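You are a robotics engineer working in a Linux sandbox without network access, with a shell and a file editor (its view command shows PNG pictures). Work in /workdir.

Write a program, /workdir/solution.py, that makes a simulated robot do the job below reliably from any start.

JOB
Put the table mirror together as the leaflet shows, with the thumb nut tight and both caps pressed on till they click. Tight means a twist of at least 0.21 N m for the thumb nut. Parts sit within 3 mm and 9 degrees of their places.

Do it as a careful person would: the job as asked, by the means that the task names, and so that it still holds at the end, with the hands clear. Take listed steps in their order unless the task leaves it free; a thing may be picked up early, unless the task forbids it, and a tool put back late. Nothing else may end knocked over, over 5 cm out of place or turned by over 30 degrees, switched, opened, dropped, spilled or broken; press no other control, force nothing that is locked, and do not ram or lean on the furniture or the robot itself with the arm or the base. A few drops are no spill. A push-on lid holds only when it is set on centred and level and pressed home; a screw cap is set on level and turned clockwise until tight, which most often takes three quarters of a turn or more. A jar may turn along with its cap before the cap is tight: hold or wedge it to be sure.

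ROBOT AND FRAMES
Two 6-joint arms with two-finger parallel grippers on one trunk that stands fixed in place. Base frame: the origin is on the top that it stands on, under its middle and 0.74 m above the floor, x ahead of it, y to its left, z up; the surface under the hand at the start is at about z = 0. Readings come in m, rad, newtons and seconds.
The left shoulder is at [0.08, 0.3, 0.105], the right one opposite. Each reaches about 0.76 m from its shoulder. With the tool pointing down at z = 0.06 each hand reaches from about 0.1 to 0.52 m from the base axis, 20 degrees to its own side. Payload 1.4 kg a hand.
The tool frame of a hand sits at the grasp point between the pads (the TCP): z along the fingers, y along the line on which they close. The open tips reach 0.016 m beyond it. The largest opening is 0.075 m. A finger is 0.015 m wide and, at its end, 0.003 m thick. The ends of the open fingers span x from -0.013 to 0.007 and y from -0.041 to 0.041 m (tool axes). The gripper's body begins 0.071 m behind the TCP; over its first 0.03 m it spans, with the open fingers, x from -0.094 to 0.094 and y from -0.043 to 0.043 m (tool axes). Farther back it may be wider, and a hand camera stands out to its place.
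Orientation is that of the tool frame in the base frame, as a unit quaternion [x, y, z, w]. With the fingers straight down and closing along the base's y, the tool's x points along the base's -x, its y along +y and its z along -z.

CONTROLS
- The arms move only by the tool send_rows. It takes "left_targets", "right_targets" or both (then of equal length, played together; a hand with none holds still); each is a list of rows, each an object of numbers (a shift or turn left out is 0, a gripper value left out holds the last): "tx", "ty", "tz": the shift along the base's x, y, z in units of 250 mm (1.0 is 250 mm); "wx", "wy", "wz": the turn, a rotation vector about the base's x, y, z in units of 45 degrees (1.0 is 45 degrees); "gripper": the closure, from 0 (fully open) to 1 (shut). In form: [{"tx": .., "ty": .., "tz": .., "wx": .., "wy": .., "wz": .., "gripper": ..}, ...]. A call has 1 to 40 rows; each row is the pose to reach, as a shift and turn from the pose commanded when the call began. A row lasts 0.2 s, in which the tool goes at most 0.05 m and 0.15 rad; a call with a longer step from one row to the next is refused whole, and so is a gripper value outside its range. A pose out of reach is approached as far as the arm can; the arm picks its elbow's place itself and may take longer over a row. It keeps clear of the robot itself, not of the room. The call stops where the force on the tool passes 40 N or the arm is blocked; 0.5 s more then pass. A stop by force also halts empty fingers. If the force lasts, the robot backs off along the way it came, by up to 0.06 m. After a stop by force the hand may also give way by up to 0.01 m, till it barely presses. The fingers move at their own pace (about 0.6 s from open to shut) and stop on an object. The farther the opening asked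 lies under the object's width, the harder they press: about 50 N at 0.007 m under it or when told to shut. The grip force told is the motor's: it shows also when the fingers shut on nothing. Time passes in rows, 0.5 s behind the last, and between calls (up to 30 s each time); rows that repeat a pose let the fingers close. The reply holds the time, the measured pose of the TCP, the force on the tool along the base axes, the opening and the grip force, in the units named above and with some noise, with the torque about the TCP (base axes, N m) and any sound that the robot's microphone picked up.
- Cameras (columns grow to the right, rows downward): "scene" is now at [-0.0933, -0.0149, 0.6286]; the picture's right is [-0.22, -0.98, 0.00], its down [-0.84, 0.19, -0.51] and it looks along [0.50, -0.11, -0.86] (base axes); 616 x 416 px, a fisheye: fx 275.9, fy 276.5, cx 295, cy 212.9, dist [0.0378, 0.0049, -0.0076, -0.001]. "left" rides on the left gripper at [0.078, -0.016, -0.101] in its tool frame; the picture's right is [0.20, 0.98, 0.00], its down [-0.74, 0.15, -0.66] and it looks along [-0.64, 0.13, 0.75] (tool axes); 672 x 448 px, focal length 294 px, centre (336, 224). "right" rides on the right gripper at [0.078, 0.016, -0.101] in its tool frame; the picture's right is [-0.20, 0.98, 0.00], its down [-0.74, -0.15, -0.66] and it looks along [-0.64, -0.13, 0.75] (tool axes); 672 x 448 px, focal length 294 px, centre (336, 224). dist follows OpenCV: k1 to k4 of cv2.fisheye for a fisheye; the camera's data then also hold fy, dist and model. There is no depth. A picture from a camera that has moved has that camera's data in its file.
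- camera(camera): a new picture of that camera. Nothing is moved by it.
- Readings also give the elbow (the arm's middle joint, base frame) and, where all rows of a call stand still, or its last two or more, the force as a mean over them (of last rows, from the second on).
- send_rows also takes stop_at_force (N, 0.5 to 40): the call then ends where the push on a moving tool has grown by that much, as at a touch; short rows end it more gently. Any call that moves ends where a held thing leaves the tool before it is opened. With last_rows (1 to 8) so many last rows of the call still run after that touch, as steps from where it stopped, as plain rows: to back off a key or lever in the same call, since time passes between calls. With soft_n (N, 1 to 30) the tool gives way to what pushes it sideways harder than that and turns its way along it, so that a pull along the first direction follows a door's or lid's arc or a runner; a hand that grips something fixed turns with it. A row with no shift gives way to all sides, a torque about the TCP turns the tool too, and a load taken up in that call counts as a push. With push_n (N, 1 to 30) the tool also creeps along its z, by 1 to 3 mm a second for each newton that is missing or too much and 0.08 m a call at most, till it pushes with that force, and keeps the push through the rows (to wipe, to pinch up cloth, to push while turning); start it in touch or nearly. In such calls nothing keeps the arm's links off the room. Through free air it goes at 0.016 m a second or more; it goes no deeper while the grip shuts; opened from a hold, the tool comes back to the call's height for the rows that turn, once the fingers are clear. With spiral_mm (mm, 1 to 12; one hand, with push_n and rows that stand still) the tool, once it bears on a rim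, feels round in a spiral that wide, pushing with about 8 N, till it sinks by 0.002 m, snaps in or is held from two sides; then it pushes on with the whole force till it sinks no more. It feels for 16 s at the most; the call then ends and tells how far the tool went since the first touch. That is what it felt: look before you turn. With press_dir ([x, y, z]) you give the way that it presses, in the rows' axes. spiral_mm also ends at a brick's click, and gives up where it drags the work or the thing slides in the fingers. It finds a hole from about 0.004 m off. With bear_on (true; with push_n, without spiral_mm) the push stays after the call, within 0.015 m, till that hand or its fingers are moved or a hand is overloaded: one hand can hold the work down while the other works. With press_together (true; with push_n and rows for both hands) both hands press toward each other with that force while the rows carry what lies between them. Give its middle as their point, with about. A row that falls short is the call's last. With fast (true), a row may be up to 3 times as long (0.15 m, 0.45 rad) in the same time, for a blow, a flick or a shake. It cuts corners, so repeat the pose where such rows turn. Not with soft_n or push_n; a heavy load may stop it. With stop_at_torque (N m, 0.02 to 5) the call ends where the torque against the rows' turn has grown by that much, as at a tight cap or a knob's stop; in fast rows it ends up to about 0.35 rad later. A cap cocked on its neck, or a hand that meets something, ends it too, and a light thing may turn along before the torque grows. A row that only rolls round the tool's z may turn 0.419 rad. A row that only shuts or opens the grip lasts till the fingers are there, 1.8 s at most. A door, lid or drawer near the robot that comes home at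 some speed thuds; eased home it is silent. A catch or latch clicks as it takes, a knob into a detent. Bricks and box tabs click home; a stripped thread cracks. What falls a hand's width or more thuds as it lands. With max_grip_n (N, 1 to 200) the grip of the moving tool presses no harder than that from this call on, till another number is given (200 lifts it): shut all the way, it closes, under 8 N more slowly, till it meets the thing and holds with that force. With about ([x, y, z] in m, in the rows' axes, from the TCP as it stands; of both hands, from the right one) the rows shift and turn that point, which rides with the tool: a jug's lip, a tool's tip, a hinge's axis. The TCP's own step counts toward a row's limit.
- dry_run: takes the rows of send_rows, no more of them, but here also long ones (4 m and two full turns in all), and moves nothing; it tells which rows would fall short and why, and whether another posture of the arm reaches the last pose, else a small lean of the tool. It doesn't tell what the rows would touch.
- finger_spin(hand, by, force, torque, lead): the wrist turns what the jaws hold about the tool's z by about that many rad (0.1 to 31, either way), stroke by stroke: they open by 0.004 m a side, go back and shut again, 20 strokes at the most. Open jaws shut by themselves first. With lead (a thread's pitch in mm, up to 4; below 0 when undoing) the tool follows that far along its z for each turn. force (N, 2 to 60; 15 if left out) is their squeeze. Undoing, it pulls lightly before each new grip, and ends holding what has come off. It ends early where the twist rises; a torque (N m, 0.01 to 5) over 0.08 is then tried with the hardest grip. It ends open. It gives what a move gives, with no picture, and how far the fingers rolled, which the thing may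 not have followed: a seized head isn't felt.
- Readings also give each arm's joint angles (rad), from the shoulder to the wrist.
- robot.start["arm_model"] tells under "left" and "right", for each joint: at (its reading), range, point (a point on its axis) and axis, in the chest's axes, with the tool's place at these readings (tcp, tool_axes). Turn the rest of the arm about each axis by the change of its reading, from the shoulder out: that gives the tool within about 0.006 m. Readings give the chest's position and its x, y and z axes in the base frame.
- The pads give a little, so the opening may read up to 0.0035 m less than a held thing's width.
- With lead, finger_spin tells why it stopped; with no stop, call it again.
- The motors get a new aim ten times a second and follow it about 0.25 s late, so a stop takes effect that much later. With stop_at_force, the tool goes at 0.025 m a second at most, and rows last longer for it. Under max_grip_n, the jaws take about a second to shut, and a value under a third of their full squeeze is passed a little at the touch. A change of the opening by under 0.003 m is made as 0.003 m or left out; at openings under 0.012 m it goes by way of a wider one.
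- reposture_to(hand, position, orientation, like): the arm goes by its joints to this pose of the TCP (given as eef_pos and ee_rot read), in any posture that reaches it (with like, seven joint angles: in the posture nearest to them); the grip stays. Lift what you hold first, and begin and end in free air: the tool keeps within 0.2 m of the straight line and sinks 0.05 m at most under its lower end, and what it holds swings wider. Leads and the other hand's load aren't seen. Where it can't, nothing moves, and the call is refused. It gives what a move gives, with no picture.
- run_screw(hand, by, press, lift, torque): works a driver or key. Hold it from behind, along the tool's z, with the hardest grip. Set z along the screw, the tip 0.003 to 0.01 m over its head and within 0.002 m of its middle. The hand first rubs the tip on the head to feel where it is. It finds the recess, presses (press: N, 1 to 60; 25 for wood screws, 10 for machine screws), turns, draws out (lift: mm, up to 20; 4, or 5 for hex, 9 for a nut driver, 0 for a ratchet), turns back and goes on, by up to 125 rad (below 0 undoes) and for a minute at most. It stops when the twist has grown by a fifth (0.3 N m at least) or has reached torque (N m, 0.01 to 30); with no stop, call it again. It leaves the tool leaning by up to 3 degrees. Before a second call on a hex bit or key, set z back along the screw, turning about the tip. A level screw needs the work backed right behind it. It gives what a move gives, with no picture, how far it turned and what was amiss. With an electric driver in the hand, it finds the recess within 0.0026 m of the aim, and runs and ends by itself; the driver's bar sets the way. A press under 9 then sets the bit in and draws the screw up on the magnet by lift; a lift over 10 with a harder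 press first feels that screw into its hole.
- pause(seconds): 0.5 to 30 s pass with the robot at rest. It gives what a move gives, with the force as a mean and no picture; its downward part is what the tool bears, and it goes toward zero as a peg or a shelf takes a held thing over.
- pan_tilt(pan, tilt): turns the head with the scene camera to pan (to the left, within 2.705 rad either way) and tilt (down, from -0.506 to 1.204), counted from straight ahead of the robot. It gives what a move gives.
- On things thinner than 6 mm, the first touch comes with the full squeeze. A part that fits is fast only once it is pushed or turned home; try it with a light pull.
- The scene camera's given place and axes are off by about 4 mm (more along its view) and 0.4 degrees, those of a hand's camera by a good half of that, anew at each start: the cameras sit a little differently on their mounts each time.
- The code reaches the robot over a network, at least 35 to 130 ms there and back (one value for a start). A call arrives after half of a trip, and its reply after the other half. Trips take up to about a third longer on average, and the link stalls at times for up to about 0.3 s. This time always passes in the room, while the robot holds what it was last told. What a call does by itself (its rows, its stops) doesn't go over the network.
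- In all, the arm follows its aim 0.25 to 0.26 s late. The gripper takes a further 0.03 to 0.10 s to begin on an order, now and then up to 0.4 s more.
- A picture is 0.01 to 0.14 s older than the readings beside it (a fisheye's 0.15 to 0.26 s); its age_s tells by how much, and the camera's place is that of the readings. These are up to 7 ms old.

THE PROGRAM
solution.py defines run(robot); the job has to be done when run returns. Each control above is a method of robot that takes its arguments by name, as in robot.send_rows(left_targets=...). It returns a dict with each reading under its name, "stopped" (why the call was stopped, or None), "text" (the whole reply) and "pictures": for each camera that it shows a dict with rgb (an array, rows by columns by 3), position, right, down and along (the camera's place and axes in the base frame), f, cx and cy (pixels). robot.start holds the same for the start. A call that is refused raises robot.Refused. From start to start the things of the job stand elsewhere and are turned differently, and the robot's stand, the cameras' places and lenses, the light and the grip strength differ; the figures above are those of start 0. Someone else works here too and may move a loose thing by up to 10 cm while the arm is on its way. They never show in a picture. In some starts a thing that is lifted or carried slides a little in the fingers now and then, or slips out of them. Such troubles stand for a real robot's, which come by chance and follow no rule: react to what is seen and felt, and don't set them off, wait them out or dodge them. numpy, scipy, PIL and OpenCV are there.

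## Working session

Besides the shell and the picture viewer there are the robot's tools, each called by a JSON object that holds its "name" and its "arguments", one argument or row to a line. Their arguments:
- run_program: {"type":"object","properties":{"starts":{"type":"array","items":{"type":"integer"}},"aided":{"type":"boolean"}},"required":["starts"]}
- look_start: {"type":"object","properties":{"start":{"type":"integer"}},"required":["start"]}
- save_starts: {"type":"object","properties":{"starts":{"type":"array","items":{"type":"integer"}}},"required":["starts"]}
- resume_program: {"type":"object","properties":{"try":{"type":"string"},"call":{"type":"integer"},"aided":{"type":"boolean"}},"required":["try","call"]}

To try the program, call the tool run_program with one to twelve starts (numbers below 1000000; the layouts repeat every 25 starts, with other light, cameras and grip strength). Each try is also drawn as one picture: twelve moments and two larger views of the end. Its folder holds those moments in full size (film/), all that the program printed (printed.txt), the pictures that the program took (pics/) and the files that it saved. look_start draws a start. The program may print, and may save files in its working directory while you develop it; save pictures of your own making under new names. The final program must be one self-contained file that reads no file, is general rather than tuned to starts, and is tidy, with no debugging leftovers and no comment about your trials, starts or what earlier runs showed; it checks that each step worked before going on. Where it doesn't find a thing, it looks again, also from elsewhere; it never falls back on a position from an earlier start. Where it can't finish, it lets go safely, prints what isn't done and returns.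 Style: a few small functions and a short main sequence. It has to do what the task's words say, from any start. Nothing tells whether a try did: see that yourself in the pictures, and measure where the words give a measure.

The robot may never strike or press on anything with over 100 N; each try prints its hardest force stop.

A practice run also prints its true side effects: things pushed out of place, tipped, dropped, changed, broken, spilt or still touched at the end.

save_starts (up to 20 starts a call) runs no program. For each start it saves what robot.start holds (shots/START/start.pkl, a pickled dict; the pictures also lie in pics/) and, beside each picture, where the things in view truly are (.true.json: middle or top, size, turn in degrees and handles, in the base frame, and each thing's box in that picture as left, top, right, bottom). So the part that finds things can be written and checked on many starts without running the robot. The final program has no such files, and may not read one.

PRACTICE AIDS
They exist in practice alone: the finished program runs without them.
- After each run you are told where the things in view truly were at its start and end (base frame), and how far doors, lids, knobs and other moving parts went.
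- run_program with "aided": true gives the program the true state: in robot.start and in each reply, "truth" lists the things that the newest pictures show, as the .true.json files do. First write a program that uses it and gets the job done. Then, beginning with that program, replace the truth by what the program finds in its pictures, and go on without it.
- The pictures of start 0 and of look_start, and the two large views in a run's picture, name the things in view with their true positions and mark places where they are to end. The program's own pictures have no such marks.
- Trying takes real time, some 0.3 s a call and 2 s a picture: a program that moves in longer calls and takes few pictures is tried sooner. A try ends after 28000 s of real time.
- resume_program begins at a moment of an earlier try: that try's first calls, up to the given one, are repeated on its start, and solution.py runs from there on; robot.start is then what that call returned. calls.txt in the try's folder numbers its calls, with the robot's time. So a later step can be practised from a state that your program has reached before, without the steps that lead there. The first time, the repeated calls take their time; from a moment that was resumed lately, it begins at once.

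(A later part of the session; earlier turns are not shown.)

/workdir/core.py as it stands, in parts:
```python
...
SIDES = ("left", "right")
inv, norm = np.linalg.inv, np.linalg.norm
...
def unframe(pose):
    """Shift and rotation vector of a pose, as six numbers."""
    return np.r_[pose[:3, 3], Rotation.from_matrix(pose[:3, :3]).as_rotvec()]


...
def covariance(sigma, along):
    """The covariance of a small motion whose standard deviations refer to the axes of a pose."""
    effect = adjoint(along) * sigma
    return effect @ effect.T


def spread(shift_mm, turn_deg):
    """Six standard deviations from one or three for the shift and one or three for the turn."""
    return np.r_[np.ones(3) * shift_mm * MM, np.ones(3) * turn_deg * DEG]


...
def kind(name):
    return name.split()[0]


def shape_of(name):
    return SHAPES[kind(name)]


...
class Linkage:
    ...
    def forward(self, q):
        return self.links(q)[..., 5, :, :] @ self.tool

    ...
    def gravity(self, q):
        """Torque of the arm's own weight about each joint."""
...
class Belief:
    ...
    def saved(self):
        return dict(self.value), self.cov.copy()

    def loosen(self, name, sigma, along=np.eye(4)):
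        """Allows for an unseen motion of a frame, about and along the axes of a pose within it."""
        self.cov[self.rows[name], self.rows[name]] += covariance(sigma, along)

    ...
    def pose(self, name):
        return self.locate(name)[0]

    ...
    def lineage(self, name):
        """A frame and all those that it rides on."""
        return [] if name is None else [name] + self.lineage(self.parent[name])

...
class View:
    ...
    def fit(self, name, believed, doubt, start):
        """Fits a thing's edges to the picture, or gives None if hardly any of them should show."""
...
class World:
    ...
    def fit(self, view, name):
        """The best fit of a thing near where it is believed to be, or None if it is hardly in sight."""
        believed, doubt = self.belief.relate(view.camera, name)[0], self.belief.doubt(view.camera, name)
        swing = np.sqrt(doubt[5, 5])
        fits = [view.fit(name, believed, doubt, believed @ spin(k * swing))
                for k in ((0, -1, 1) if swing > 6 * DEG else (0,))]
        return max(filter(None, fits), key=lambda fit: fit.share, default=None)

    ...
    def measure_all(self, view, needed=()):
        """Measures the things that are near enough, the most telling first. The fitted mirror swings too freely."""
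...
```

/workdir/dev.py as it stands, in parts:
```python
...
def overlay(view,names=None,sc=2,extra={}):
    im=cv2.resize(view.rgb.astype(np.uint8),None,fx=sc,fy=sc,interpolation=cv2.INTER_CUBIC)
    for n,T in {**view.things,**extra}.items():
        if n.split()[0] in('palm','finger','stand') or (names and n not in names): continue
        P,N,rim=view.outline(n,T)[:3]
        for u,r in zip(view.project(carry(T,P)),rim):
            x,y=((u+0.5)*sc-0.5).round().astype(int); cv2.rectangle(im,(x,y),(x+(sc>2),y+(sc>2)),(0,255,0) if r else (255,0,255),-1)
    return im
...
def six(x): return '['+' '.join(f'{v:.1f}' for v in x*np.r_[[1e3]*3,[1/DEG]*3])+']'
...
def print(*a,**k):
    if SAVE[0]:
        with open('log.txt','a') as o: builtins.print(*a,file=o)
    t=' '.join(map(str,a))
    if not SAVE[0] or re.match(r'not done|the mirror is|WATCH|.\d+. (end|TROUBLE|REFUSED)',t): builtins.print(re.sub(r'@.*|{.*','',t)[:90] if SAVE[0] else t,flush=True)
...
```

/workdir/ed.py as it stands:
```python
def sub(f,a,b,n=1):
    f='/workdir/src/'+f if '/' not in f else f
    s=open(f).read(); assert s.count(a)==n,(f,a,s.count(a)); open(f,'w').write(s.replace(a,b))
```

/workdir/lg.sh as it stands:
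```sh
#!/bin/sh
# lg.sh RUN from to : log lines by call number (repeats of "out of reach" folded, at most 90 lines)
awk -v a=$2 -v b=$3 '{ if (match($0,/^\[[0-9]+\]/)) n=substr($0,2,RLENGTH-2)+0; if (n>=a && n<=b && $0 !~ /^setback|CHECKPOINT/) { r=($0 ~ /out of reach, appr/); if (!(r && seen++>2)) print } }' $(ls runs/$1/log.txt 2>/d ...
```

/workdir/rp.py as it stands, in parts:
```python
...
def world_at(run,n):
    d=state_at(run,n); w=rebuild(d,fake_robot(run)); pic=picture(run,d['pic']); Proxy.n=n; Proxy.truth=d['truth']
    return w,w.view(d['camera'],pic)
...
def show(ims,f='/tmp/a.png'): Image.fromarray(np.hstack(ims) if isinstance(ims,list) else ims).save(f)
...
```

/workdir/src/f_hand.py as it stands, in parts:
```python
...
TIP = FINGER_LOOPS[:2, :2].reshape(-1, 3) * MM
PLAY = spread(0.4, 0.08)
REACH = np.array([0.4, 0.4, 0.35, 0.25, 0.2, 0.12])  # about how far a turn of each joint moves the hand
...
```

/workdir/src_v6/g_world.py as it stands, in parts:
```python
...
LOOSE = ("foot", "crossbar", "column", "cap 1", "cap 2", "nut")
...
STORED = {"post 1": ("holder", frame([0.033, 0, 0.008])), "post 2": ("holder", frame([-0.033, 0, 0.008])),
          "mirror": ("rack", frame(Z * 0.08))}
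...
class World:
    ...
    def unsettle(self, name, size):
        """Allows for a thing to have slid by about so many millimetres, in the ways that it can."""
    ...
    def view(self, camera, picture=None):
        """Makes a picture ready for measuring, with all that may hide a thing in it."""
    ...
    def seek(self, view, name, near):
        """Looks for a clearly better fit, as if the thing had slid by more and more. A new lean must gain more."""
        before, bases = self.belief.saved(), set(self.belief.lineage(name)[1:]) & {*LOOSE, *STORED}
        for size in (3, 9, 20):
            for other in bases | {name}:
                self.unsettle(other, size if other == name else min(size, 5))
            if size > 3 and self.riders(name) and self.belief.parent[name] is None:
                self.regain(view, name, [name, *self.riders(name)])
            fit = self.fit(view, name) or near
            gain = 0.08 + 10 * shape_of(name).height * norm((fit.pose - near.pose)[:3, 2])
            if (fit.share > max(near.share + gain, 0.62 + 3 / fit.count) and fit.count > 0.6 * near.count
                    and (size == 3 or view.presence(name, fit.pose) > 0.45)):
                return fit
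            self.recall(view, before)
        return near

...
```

```bash
cd /workdir && ./lg.sh 033_start267 400 494 170 130 | grep -v "look\|steered"; grep -n "TROUBLE" runs/033_start267/log.txt runs/033_start259/log.txt | cut -c1-170; cat /tmp/mock1.txt | cut -c1-220
```

```text
[408] send_rows  heard: snap
done: cap 1
[411] choice right 0 8.1
[417] at cap 2 pitch 15 roll 0 up -1.0
[420] in hand cap 2 [-0.1 0.1 -0.1 -0.1 1.5 0.2] w22.0
[420] halfway [100.0 -60.0 0.0 0.0 0.0 60.0] [100.0 -60.0 0.0 0.0 0.0 60.0]
[429] lowered cap 2 [-0.0 -0.1 0.7 -0.1 -0.1 -0.2]
[432] released cap 2 None [0.0 -0.3 0.0 0.0 -0.0 0.0]
[432] choice left 6 4.2
[437] at cap 2 pitch 45 roll 0 up -0.7
[440] in hand cap 2 [-0.7 -0.0 -0.3 -0.1 0.9 0.0] w21.6
[440] halfway [240.0 220.0 0.0 0.0 0.0 30.0] [240.0 220.0 0.0 0.0 0.0 30.0]
[449] lowered cap 2 [-1.8 1.2 0.5 0.6 0.4 0.5]
[452] released cap 2 None [0.5 -0.9 -0.0 0.0 -0.0 0.7]
[452] choice left 4 15.3
[458] at cap 2 pitch -32 roll 0 up -0.8
[461] in hand cap 2 [0.2 -0.0 -0.3 -0.1 -0.3 0.0] w22.0
[461] halfway [240.0 360.0 0.0 0.0 0.0 30.0] [240.0 360.0 0.0 0.0 0.0 30.0]
[469] lowered cap 2 [0.6 -0.0 1.4 0.3 -0.0 -0.0]
[472] released cap 2 None [0.1 0.6 0.0 0.0 0.0 -0.1]
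[472] choice left 0 8.5
[479] at cap 2 pitch 15 roll 0 up -1.0
[482] in hand cap 2 [0.3 0.0 0.7 0.1 1.0 -0.1] w22.0
[482] halfway [240.0 220.0 0.0 0.0 0.0 30.0] [240.0 220.0 0.0 0.0 0.0 30.0]
[490] lowered cap 2 [-0.6 -0.3 0.2 0.1 -0.1 0.3]
[493] released cap 2 None [-0.5 -0.2 -0.0 0.0 0.0 -0.1]
[493] choice left 6 3.9
runs/033_start267/log.txt:37:[54] TROUBLE the foot has slipped out of the fingers @ _main>_run_code>run>assemble>place_foot>set_down>bring>approach>travel>follow>send>com
runs/033_start267/log.txt:88:[129] TROUBLE the crossbar is not where it should be @ _run_module_as_main>_run_code>run>assemble>fit_part>fetch>pick>reach_for>steer>look
runs/033_start267/log.txt:104:[146] TROUBLE the crossbar has slipped out of the fingers @ n>_run_code>run>assemble>fit_part>fetch>set_down>bring>approach>travel>follow>se
runs/033_start267/log.txt:324:[529] TROUBLE the cap 2 does not sit right @ _run_module_as_main>_run_code>run>assemble>fit_part
runs/033_start267/log.txt:364:[581] TROUBLE the cap 2 does not go into its place @ _run_module_as_main>_run_code>run>assemble>fit_part>insert
runs/033_start259/log.txt:186:[341] TROUBLE the mirror is not where it should be @ _run_module_as_main>_run_code>run>assemble>fit_part>fetch>pick>reach_for>steer>look
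runs/033_start259/log.txt:264:[464] TROUBLE the cap 2 does not sit right @ _run_module_as_main>_run_code>run>assemble>fit_part
0 31s 391 MB 9 210 [ 240 -120 -105] 22.3 21.1|foo0|stay 19.6 19.6|col15|cro12|nut0|nut0|[140 -20 -90] 15.2 15.2|foo0|pos115|pos215|stay 10.7 10.7|mir35|cap130|out|cap215|halfway|cap222|out
1 25s 393 MB 9 191 [ 300 -120   75] 21.5 18.5|foo0|stay 17.3 17.3|col15|cro12|nut0|nut0|stay 12.6 12.6|pos125|pos215|stay 9.1 9.1|mir35|cap138|out|cap230|out
2 19s 395 MB 9 193 [140  20  90] 17.5 17.5|foo0|stay 16.0 16.0|col15|cro0|nut0|nut0|stay 11.4 11.4|pos115|pos215|stay 8.4 8.4|mir40|cap130|out|cap222|out
3 24s 398 MB 9 201 [200 -60 -90] 20.1 19.3|foo0|stay 18.0 18.0|col15|cro12|nut0|nut0|stay 13.5 13.5|pos115|pos215|[160 -40  75] 10.4 9.3|foo0|mir25|cap138|out|cap230|out
```

```bash
cd /workdir && ./lg.sh 033_start259 330 352 170 40; echo; grep -n "TROUBLE" runs/033_start256/log.txt | cut -c1-60; ./lg.sh 033_start256 352 392 150 60
```

```text
[333] lowered foot [2.9 -1.7 1.4 0.2 -0.0 0.3]
[336] look l cro 94/89 foo 97/236 pos2 94/90 pos1 88/99 col 87/42 nut 91/188 | 
[336] released foot None [3.1 -0.8 -0.0 0.0 0.0 0.1]
[336] choice right 2 1.8
[338] send_rows  right : row 15 (row 15: joint 4 at its end (1 is at the shoulder); short by 0.014 m and 0.105 rad)
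[339] look r rac 24>3mm>95/185 mir 89/155 cap2 82/104 | 
[341] look r rac 36>4mm>89/169 !mir 9/133 p0.3 pos2 87/34 !cap2 0/112 p0.5 | 
[341] TROUBLE the mirror is not where it should be @ fit_part>fetch>pick>reach_for>steer>look
[342] look s foo 86/84 rac 63>2mm>90/125 cro 87/66 pos2 80/44 pos1 73/45 hol 73>2mm>83/90 !mir 56/73 p0.5 nut 84/51 cap1 99/35 | 
[345] look l rac 49>4mm>90/157 foo 91/109 cro 97/59 mir 95/144 cap2 93/46 cap1 94/62 | 
[345] site stay 3 4s 10.4 10.4
[345] choice right 2 1.8
[348] look r rac 95/142 mir 66>3mm>83/225 cap2 86/113 | 
[350] look r rac 94/185 mir 26>3mm>74/144 cap2 91/155 | 

195:[364] TROUBLE the cap 1 is not where it should be @ _run
204:[373] TROUBLE the cap 1 is not where it should be @ _run
213:[382] TROUBLE the cap 1 is not where it should be @ _run
232:[405] TROUBLE the cap 1 does not sit right @ _run_module
[352] lowered mirror [0.3 0.0 3.5 0.5 -1.1 -0.2]
[355] look r pos2 89/148 mir 69/107 cro 91/92 pos1 92/60 nut 98/22 | 
[355] released mirror crossbar [0.2 0.7 0.2 0.2 0.7 0.3]
done: mirror
[356] look s foo 88/67 cro 89/46 !pos2 59/41 p0.8 !rac 68/42 p0.5 pos1 79/32 hol 82/65 !nut 67/25 p0.0 cap1 99/15 | 
[356] choice left 5 3.6
[359] look l rac 71>2mm>84/117 cap1 1>3mm>83/138 | 
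[361] look l rac 84/161 cap1 87/183 | 
[364] look l rac 67>1mm>80/155 !cap1 29/149 p0.5 | 
[364] TROUBLE the cap 1 is not where it should be @ fit_part>fetch>pick>reach_for>steer>look
[365] look s foo 88/67 cro 86/47 !pos2 60/43 p0.9 rac 73/116 pos1 80/31 hol 66/65 !nut 67/25 p0.0 | 
[367] look l cap1 36>15mm>95/82 | 
[367] choice left 5 3.6
[369] look l rac 84/115 cap1 15>5mm>84/114 | 
[371] look l rac 77>2mm>90/213 cap1 73>2mm>94/192 | 
[373] look l rac 80/119 !cap1 40/142 p0.5 | 
[373] TROUBLE the cap 1 is not where it should be @ fit_part>fetch>pick>reach_for>steer>look
[374] look s foo 89/67 cro 89/46 !pos2 60/43 p0.9 rac 75/116 pos1 86/31 hol 67/65 !nut 67/25 p0.0 | 
[376] look l rac 25>15mm>72/145 cap1 13>13mm>96/99 | 
[376] choice left 5 3.6
[378] look l rac 12>7mm>71/118 cap1 15>11mm>89/130 | 
[380] look l rac 48>20mm>75/191 cap1 43>4mm>87/169 | 
[382] look l rac 82/193 !cap1 41/159 p0.5 | 
[382] TROUBLE the cap 1 is not where it should be @ fit_part>fetch>pick>reach_for>steer>look
[383] look s foo 88/67 cro 85/48 !pos2 60/43 p0.9 rac 68>2mm>79/117 pos1 89/30 !hol 66/65 p0.6 !nut 67/25 p0.0 | 
[385] look l foo 71/65 cap1 79/93 | 
[385] choice left 5 3.6
[387] look l rac 85/118 cap1 85/139 | 
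[389] look l rac 89/117 cap1 87/164 | 
[389] steered left [1.5 0.1 -0.9 0.0 0.5 -0.1] 1 calls
[389] at cap 1 pitch 38 roll 0 up -0.8
[392] look l rac 83/183 cap1 83/115 | 
[392] in hand cap 1 [-1.7 -0.1 0.9 0.1 -0.3 -0.2] w21.4
```

```bash
cd /workdir && export OMP_NUM_THREADS=1 && cat > t_q.py <<'E'
from rp import *
import rp
run=sys.argv[1]; ims=[]
for n in map(int,sys.argv[2:]):
    w,v=world_at(run,n); a=overlay(v,None,1)
    for s,arm in w.arms.items():
        if s[0]==v.camera[0]: builtins.print(n,s,arm.q,six(unframe(w.belief.pose(s))),w.belief.value[s+' offset']*1e3)
    ims.append(np.vstack([v.rgb.astype(np.uint8),a]))
show([np.pad(i,((0,896-len(i)),(0,0),(0,0))) for i in ims])
E
timeout 200 python t_q.py 033_start256 361 364 373
```

```text
361 left [ 0.82  0.9   0.98  0.44  1.56 -0.04] [497.6 -123.1 22.6 58.0 131.7 -20.0] [-18.13  -4.14  -9.14 130.05 -30.5   12.05]
364 left [ 0.83  0.91  0.98  0.43  1.58 -0.02] [497.1 -126.7 19.8 57.6 131.6 -19.7] [-18.29  -4.02  -8.63 130.05 -30.7   11.75]
373 left [ 0.83  0.92  0.96  0.44  1.58 -0.02] [498.4 -127.8 18.9 57.0 132.1 -19.5] [-17.64  -4.48  -5.92 131.18 -30.42  12.92]
```

View /tmp/a.png

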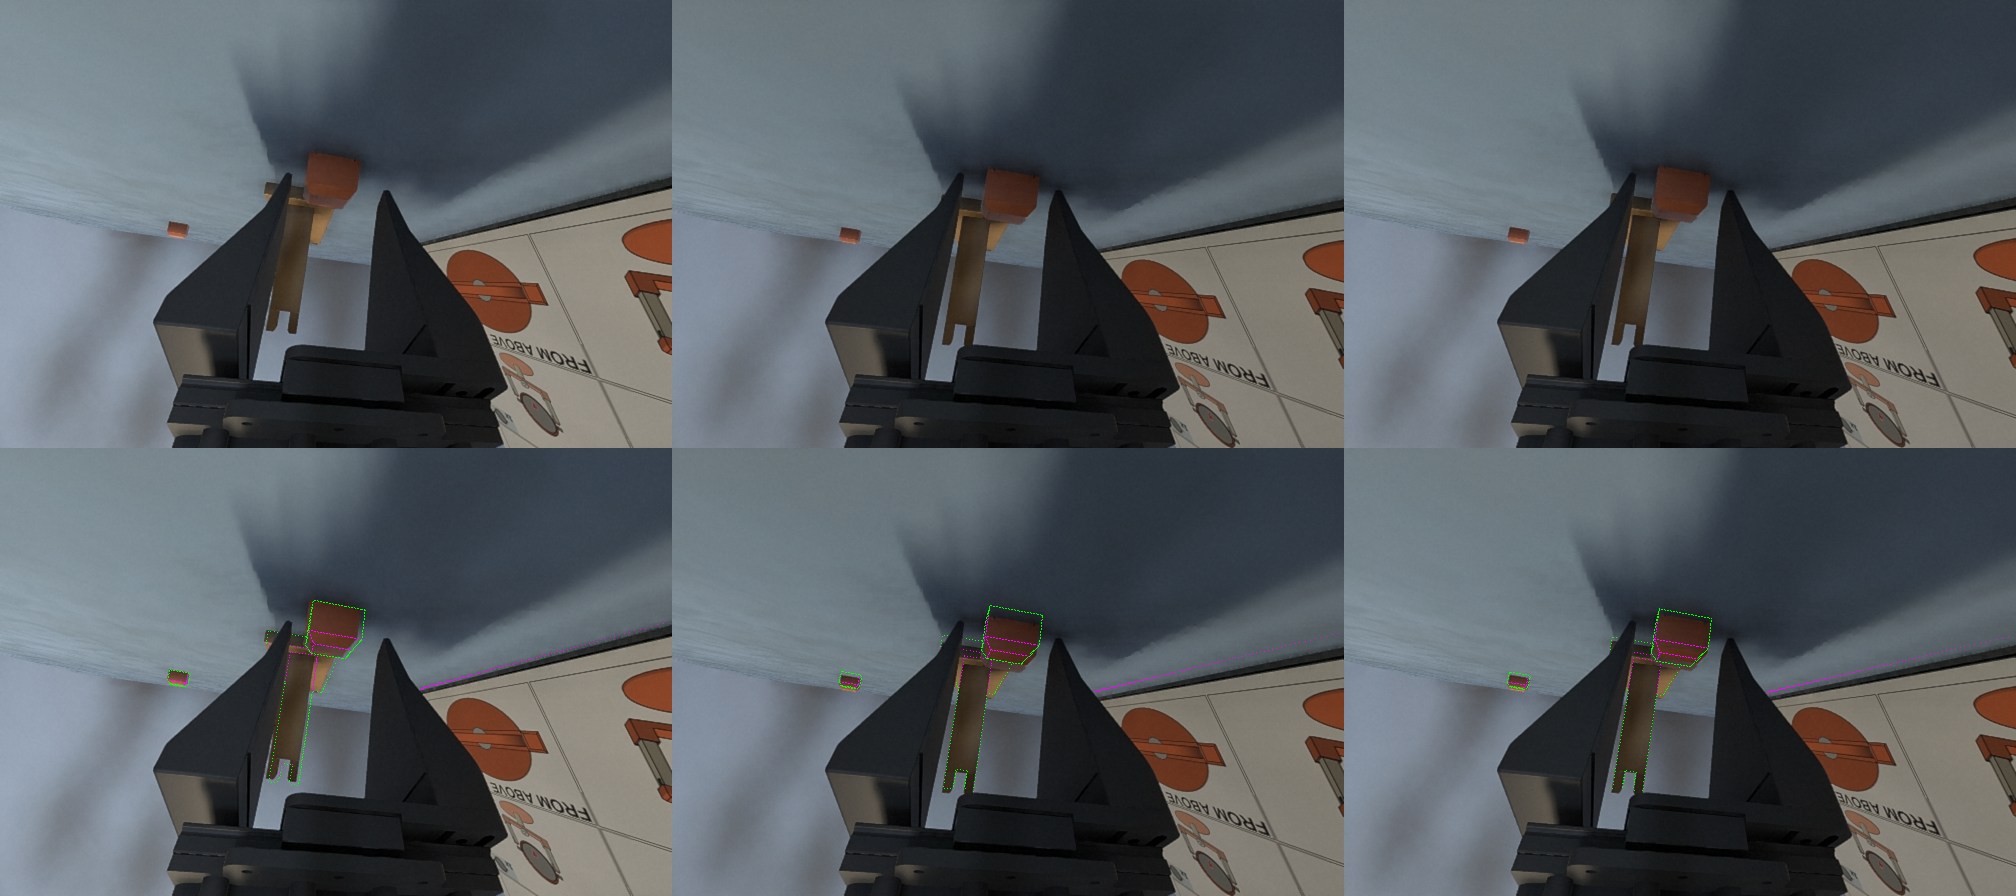

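```bash
cd /workdir && export OMP_NUM_THREADS=1 && cat > t_r.py <<'E'
from rp import *
run=sys.argv[1]; names=sys.argv[2].split(',')
for n in map(int,sys.argv[3:]):
    w,v=world_at(run,n); arm=w.arms[kind(v.camera)]
    out=[]
    for name in names:
        b=v.things[name]; best=None
        for sg in (3,8):
            f=v.fit(name,b,covariance(spread(sg,1.0),np.eye(4)),b)
            if f: 
                f=v.fit(name,f.pose,covariance(spread(5,2.0),np.eye(4)),f.pose)
                if f and (best is None or f.share>best.share): best=f
        if best is None: continue
        c=inv(best.pose); cb=inv(b)
        out.append(f'{name} {best.share:.2f} cam {c[:3,3]*1e3} pitch {np.degrees(np.arcsin(c[2,2])):.1f} | bel {cb[:3,3]*1e3} {np.degrees(np.arcsin(cb[2,2])):.1f}')
    raw=arm.forward(arm.q)@arm.mount
    builtins.print(n,(arm.q*1e3).round(),arm.slack.round(1),'raw cam',(raw[:3,3]*1e3).round(1),f'{np.degrees(np.arcsin(raw[2,2])):.1f}','grav',arm.gravity(arm.q).round(2))
    for o in out: builtins.print('     ',o)
E
timeout 300 python t_r.py 033_start256 "cap 1,rack" 359 361 364 369 371 373 380 382 387 389; sed -n 360,366p runs/033_start256/calls.txt | cut -c1-300
```

```text
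359 [ 834.  770. 1112.  437. 1574.  -23.] [ 1.  1. -1. -1. -1. -1.] raw cam [369.  -61.7  91.2] -2.2 grav [ 0.   11.93  5.99  0.93 -0.    0.  ]
      cap 1 0.87 cam [-152.79  -20.11   78.9 ] pitch -11.1 | bel [-153.87  -17.13   78.15] -11.6
      rack 0.92 cam [-294.27    1.72   79.15] pitch -11.3 | bel [-292.74    3.7    77.36] -11.4
361 [ 817.  899.  984.  437. 1564.  -35.] [-1.   1.  -1.  -0.8 -1.  -1. ] raw cam [391.2 -72.1  65.8] -2.2 grav [ 0.   12.67  5.98  0.92  0.    0.  ]
      cap 1 0.98 cam [-130.55  -11.19   55.21] pitch -11.9 | bel [-128.64  -13.49   53.26] -11.5
      rack 0.94 cam [-271.66    8.8    55.51] pitch -11.9 | bel [-268.72    7.44   52.5 ] -11.4
364 [ 831.  910.  978.  432. 1578.  -24.] [ 1.  1.  1. -1.  1.  1.] raw cam [386.9 -78.6  61.9] -2.2 grav [ 0.   12.73  5.98  0.92 -0.    0.  ]
      cap 1 0.90 cam [-130.16  -13.85   48.15] pitch -12.0 | bel [-126.66  -15.97   50.21] -11.4
      rack 0.88 cam [-266.19    4.61   43.59] pitch -10.8 | bel [-266.84    4.08   49.42] -11.2
369 [ 863.  809. 1078.  576. 1702.    1.] [-1. -1.  1. -1. -1. -1.] raw cam [350.8 -52.9  80.7] -9.4 grav [ 0.   12.02  5.84  0.78 -0.05  0.01]
      cap 1 0.94 cam [-172.68  -28.49   71.31] pitch -18.7 | bel [-182.26  -25.78   71.94] -18.5
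      rack 0.95 cam [-306.16   -5.58   64.93] pitch -17.8 | bel [-311.95   -4.95   71.01] -18.4
371 [ 824.  949.  898.  466. 1598.  -24.] [-1.  1. -1. -1. -1. -1.] raw cam [395.9 -81.3  63.8] -1.8 grav [ 0.   12.95  6.    0.93 -0.01  0.  ]
      cap 1 0.96 cam [-121.89  -13.2    51.25] pitch -11.0 | bel [-126.01  -14.63   50.94] -11.1
      rack 0.93 cam [-262.78    4.48   52.82] pitch -11.6 | bel [-260.3     6.57   50.14] -11.0
373 [ 830.  920.  959.  442. 1581.  -16.] [ 1. -1.  1. -1. -1.  1.] raw cam [387.8 -80.   62.2] -2.3 grav [ 0.   12.78  5.98  0.92 -0.    0.  ]
      cap 1 0.88 cam [-129.25  -12.26   48.52] pitch -11.9 | bel [-128.32  -15.18   49.67] -11.6
      rack 0.95 cam [-265.11    2.32   48.16] pitch -12.2 | bel [-268.44    3.4    48.9 ] -11.4
380 [ 822.  931.  935.  453. 1571.  -24.] [-1.  1. -1. -1.  1. -1.] raw cam [392.5 -78.8  63.3] -2.2 grav [ 0.   12.85  5.99  0.93 -0.    0.  ]
      cap 1 0.94 cam [-125.9   -13.25   51.7 ] pitch -11.7 | bel [-128.54  -15.66   50.56] -11.6
      rack 0.94 cam [-266.57    4.22   52.47] pitch -11.9 | bel [-284.32    3.11   49.78] -11.5
382 [ 830.  905.  985.  428. 1579.  -20.] [ 1. -1.  1. -1.  1.  1.] raw cam [386.7 -78.   62.7] -2.1 grav [ 0.   12.7   5.98  0.93 -0.    0.  ]
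      cap 1 0.92 cam [-130.77  -13.31   48.4 ] pitch -11.5 | bel [-128.86  -15.03   50.12] -11.5
      rack 0.91 cam [-269.65    9.22   38.9 ] pitch -8.7 | bel [-269.54    9.23   49.34] -11.4
387 [ 836.  777. 1104.  440. 1583.  -28.] [ 1.  1. -1. -1.  1.  1.] raw cam [370.  -62.   89.7] -2.3 grav [ 0.   11.98  5.98  0.92 -0.01  0.  ]
      cap 1 0.89 cam [-152.62  -16.87   77.66] pitch -11.3 | bel [-152.29  -16.96   77.62] -11.7
      rack 0.87 cam [-290.79    3.27   76.21] pitch -11.2 | bel [-292.32    7.68   76.74] -11.5
389 [ 826.  914.  968.  450. 1574.  -21.] [-1.  1. -1.  1. -1.  1.] raw cam [387.6 -76.1  62.8] -2.9 grav [ 0.   12.74  5.97  0.91 -0.    0.  ]
      cap 1 0.88 cam [-130.16  -14.86   51.87] pitch -12.5 | bel [-129.31  -15.68   51.  ] -12.2
      rack 0.90 cam [-271.32    3.41   52.4 ] pitch -12.5 | bel [-268.99    4.29   50.15] -12.0
360 810.2 s send_rows
361 810.3 s camera
362 811.7 s send_rows
363 812.8 s send_rows
364 812.9 s camera
365 814.1 s camera
366 820.7 s send_rows
```

```bash
cd /workdir && export OMP_NUM_THREADS=1 && cat /tmp/mock1.txt | cut -c1-200 | tail -n +5; cat > t_s.py <<'E'
from rp import *
for a in sys.argv[1:]:
    run,n,need=a.split(':'); w,v=world_at(run,int(n)); w.measure_all(v,need.split(',')); arm=kind(v.camera)
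    builtins.print(run,n,' '.join(v.notes),six(unframe(w.belief.value[arm])) if arm in w.arms else '')
E
A="033_start256:364:cap_1 033_start256:373:cap_1 033_start256:382:cap_1 033_start256:359:cap_1 033_start256:369:cap_1 033_start259:339:mirror 033_start259:341:mirror 033_start259:350:mirror 033_start267:129:crossbar"
sed -i "s/need.split(',')/need.replace('_',' ').split(',')/" t_s.py
timeout 300 python t_s.py $A
cp core.py /tmp/core_before.py
```

```text
4 25s 400 MB 9 202 [140 -40 -90] 19.8 19.8|foo0|stay 18.6 18.6|col15|cro-15|halfway|cro12|nut0|nut0|stay 10.9 10.9|pos125|pos215|stay 7.5 7.5|mir25|cap130|out|cap222|out
5 23s 403 MB 9 191 [140  20 -90] 16.9 16.9|foo0|stay 15.6 15.6|col15|cro12|nut0|nut0|stay 10.6 10.6|pos115|pos215|stay 7.4 7.4|mir25|cap122|out|cap238|out
6 25s 406 MB 9 193 [140 -20  60] 19.4 18.0|foo0|stay 16.7 16.7|col15|cro12|nut0|nut0|stay 12.5 12.5|pos115|pos225|stay 9.2 9.2|mir40|cap138|out|cap230|out
7 31s 408 MB 9 203 [140 -20 -90] 20.2 20.2|foo0|stay 18.7 18.7|col15|cro12|nut0|nut0|stay 14.8 14.8|pos125|pos215|[140 -20  90] 11.4 11.4|mir25|cap122|out|cap2-20|halfway|cap230|out
033_start256 364 rac 67>1mm>80/155 !cap1 29/149 p0.5 [-0.1 0.5 -0.1 0.0 0.0 -0.0]
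033_start256 373 rac 80/119 !cap1 40/142 p0.5 [-0.2 -0.1 -0.0 0.0 0.0 0.0]
033_start256 382 rac 82/193 !cap1 41/159 p0.5 [-0.1 0.1 -0.1 0.0 0.0 -0.0]
033_start256 359 rac 71>2mm>84/117 cap1 1>3mm>83/138 [-0.3 -0.1 -0.2 0.0 -0.0 -0.0]
033_start256 369 rac 84/115 cap1 15>5mm>84/114 [-0.2 -0.4 0.1 0.0 0.0 0.0]
033_start259 339 rac 24>3mm>95/185 mir 89/155 cap2 82/104 [-0.2 -0.6 -0.5 0.1 -0.0 -0.0]
033_start259 341 rac 36>4mm>89/169 !mir 9/133 p0.3 pos2 87/34 !cap2 0/112 p0.5 [-0.3 -0.4 -0.1 0.1 -0.0 0.1]
033_start259 350 rac 94/185 mir 26>3mm>74/144 cap2 91/155 [0.1 -0.2 0.1 -0.0 0.0 0.0]
033_start267 129 !cro 48/94 p0.6 !foo 33/180 p0.8 !hol 21/70 p0.9 pos2 93/102 col 95/49 [-0.2 -0.1 -0.4 0.0 -0.1 -0.0]
```

```bash
cd /workdir && export OMP_NUM_THREADS=1 && python - <<'E'
from ed import sub
sub('g_world.py','''        """Looks for a clearly better fit, as if the thing had slid by more and more. A new lean must gain more."""
        before, bases = self.belief.saved(), set(self.belief.lineage(name)[1:]) & {*LOOSE, *STORED}
        for size in (3, 9, 20):
''','''        """Looks for a clearly better fit, as if the thing had slid by more and more. A new lean must gain more."""
        before, bases = self.belief.saved(), set(self.belief.lineage(name)[1:]) & {*LOOSE, *STORED}
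        for size in (3, 9, 20):
            if size == 3 and kind(view.camera) in set(SIDES) - {*self.belief.lineage(name)}:
                self.belief.loosen(kind(view.camera), FLEX)
''')
E
grep -n "recall(view, before)" src/g_world.py
```

```text
165:            self.recall(view, before)
191:            self.recall(view, before)
```

```bash
cd /workdir && export OMP_NUM_THREADS=1 && python - <<'E'
from ed import sub
sub('g_world.py','''        """Looks for a clearly better fit, as if the thing had slid by more and more. A new lean must gain more."""
        before, bases = self.belief.saved(), set(self.belief.lineage(name)[1:]) & {*LOOSE, *STORED}
        for size in (3, 9, 20):
            if size == 3 and kind(view.camera) in set(SIDES) - {*self.belief.lineage(name)}:
                self.belief.loosen(kind(view.camera), FLEX)
            for other in bases | {name}:
                self.unsettle(other, size if other == name else min(size, 5))
''','''        """Looks for a clearly better fit, as if the arm had flexed and the thing had slid by more and more."""
        before, lineage = self.belief.saved(), set(self.belief.lineage(name))
        for size in (3, 9, 20):
            for side in {kind(view.camera)} & set(SIDES) - lineage:
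                self.belief.loosen(side, FLEX)
            for other in lineage & {name, *LOOSE, *STORED}:
                self.unsettle(other, size if other == name else min(size, 5))
''')
sub('g_world.py','''            gain = 0.08 + 10 * shape_of(name).height * norm((fit.pose - near.pose)[:3, 2])
''','''            gain = 0.08 + 10 * shape_of(name).height * norm((fit.pose - near.pose)[:3, 2])  # more for a new lean
''')
sub('f_hand.py','''PLAY = spread(0.4, 0.08)''','''PLAY, FLEX = spread(0.4, 0.08), spread(1.5, 0.1)  # how far the tool strays from its reckoned pose: always, and at times''')
E
python build.py; A="033_start256:364:cap_1 033_start256:373:cap_1 033_start256:382:cap_1 033_start256:359:cap_1 033_start256:369:cap_1 033_start259:339:mirror 033_start259:341:mirror 033_start259:350:mirror 033_start267:129:crossbar"
timeout 300 python t_s.py $A; ./lg.sh 033_start267 118 150 150 40
```

```text
033_start256 364 rac 67>4mm>87/114 cap1 87/176 [3.6 0.6 1.5 0.0 0.0 -0.0]
033_start256 373 rac 80/119 cap1 40>2mm>83/160 [1.0 -0.1 1.1 0.0 0.0 -0.0]
033_start256 382 rac 82/193 cap1 41>2mm>92/173 [1.1 0.1 0.9 0.0 0.0 -0.0]
033_start256 359 rac 71>2mm>91/117 cap1 85/133 [-1.7 -2.2 -1.0 0.0 -0.1 -0.0]
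033_start256 369 rac 84/115 cap1 15>5mm>88/117 [-1.1 -1.0 0.9 0.0 0.0 0.0]
033_start259 339 rac 24>3mm>93/185 mir 87/155 cap2 86/102 [-0.0 -1.2 -1.4 0.1 -0.0 -0.0]
033_start259 341 rac 36>6mm>95/155 !mir 9/131 p0.2 pos2 96/35 !cap2 21/110 p0.6 [-1.6 -1.1 -1.1 0.1 -0.1 -0.0]
033_start259 350 rac 94/185 mir 26>3mm>74/144 cap2 89/156 [0.3 -0.5 0.3 -0.0 -0.0 0.0]
033_start267 129 cro 48>3mm>79/97 foo 77>2mm>86/174 hol 96/73 pos2 86/110 col 99/50 [-0.1 -0.9 -5.5 0.3 -0.3 0.0]
[118] look s foo 89/74 rac 64>1mm>74/98 cro 76/179 !hol 59/53 p0.9 mir 83/77 cap2 92/29 cap1 96/33 !nut 13/27 p0.9 | 
[118] choice left 6 6.8
[120] look l cro 98/128 foo 82/228 hol 93/78 pos2 82/109 col 99/69 | 
[122] look l cro 97/105 foo 84/193 hol 96/70 pos2 87/116 col 99/51 | 
[129] look l !cro 48/94 p0.6 !foo 33/180 p0.8 !hol 21/70 p0.9 pos2 93/102 col 95/49 | 
[129] TROUBLE the crossbar is not where it should be @ fit_part>fetch>pick>reach_for>steer>look
[130] look s foo 80/53 rac 71>1mm>88/111 cro 70/144 hol 99/41 mir 87/78 cap2 92/29 cap1 96/33 !nut 66/32 p0.6 | 
[133] look r nut 89/107 | 
[136] look l foo 10>25mm>85/165 cro 93/136 col 96/126 | 
[136] choice left 6 6.8
[138] look l cro 92/125 foo 89/245 hol 94/81 pos2 86/114 | 
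[140] look l cro 89/102 foo 79/219 hol 92/72 pos2 85/97 | 
[142] look l cro 93/76 foo 84/227 hol 98/72 pos2 85/97 | 
[142] steered left [-0.6 -0.6 0.2 0.0 -0.4 0.1] 3 calls
[142] at crossbar pitch 0 roll 0 up -1.0
[145] look l cro 91/76 foo 75>1mm>90/216 hol 96/92 pos2 86/134 pos1 76/26 | 
[145] in hand crossbar [0.9 -0.0 -0.7 -0.3 -0.0 0.1] w22.0
[145] halfway [240.0 240.0 0.0 0.0 0.0 60.0] [240.0 240.0 0.0 0.0 0.0 60.0]
[146] send_rows STOP stopped in row 11 (left hand): the held thing left the tool; the commanded pose is now the measured one
[146] TROUBLE the crossbar has slipped out of the fingers @ fit_part>fetch>set_down>bring>approach>travel>follow>send>command
[149] guess s crossbar 1.23 [0.11 0.12] up1
[149] look s foo 80/103 rac 72>0mm>80/117 hol 85/78 !pos2 64/42 p0.9 pos1 73/38 mir 82/78 col 99/37 cap2 92/29 cap1 96/33 !nut 67/32 p0.6 cro 89/165 |
[150] look l  | 
```

```bash
cd /workdir && export OMP_NUM_THREADS=1 && timeout 200 python t_q.py 033_start259 339 341 350 && cp /tmp/a.png /tmp/b.png && timeout 200 python t_q.py 033_start267 122 129 142
```

```text
339 right [-0.05  0.2   1.34  1.5   1.13 -1.49] [387.9 -284.4 182.2 -108.4 118.5 23.7] [  3.2    2.64  -0.39  81.05  12.64 -37.6 ]
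341 right [ 0.03  0.07  1.66  1.21  1.17 -1.44] [382.9 -266.5 143.4 -110.8 114.6 16.4] [  2.96   3.18  -0.19  79.47  11.12 -38.68]
350 right [ 0.1   0.14  1.75  1.09  1.19 -1.39] [384.7 -246.4 95.9 -114.0 116.2 20.3] [  3.16   3.93   0.46  79.83  10.3  -39.65]
122 left [1.22 0.23 1.92 0.97 1.55 0.57] [138.8 30.2 37.6 -50.4 -172.6 -1.3] [ -1.59  -5.47 -10.89  48.82  22.64  82.18]
129 left [1.22 0.23 1.94 0.92 1.54 0.57] [139.2 28.7 30.6 -50.3 -172.8 -0.1] [ -1.57  -4.22 -10.3   48.55  22.26  82.23]
142 left [1.23 0.24 1.94 0.9  1.55 0.57] [140.3 25.4 26.1 50.5 172.3 -0.2] [ -1.34  -3.94 -11.54  48.98  23.98  82.84]
```

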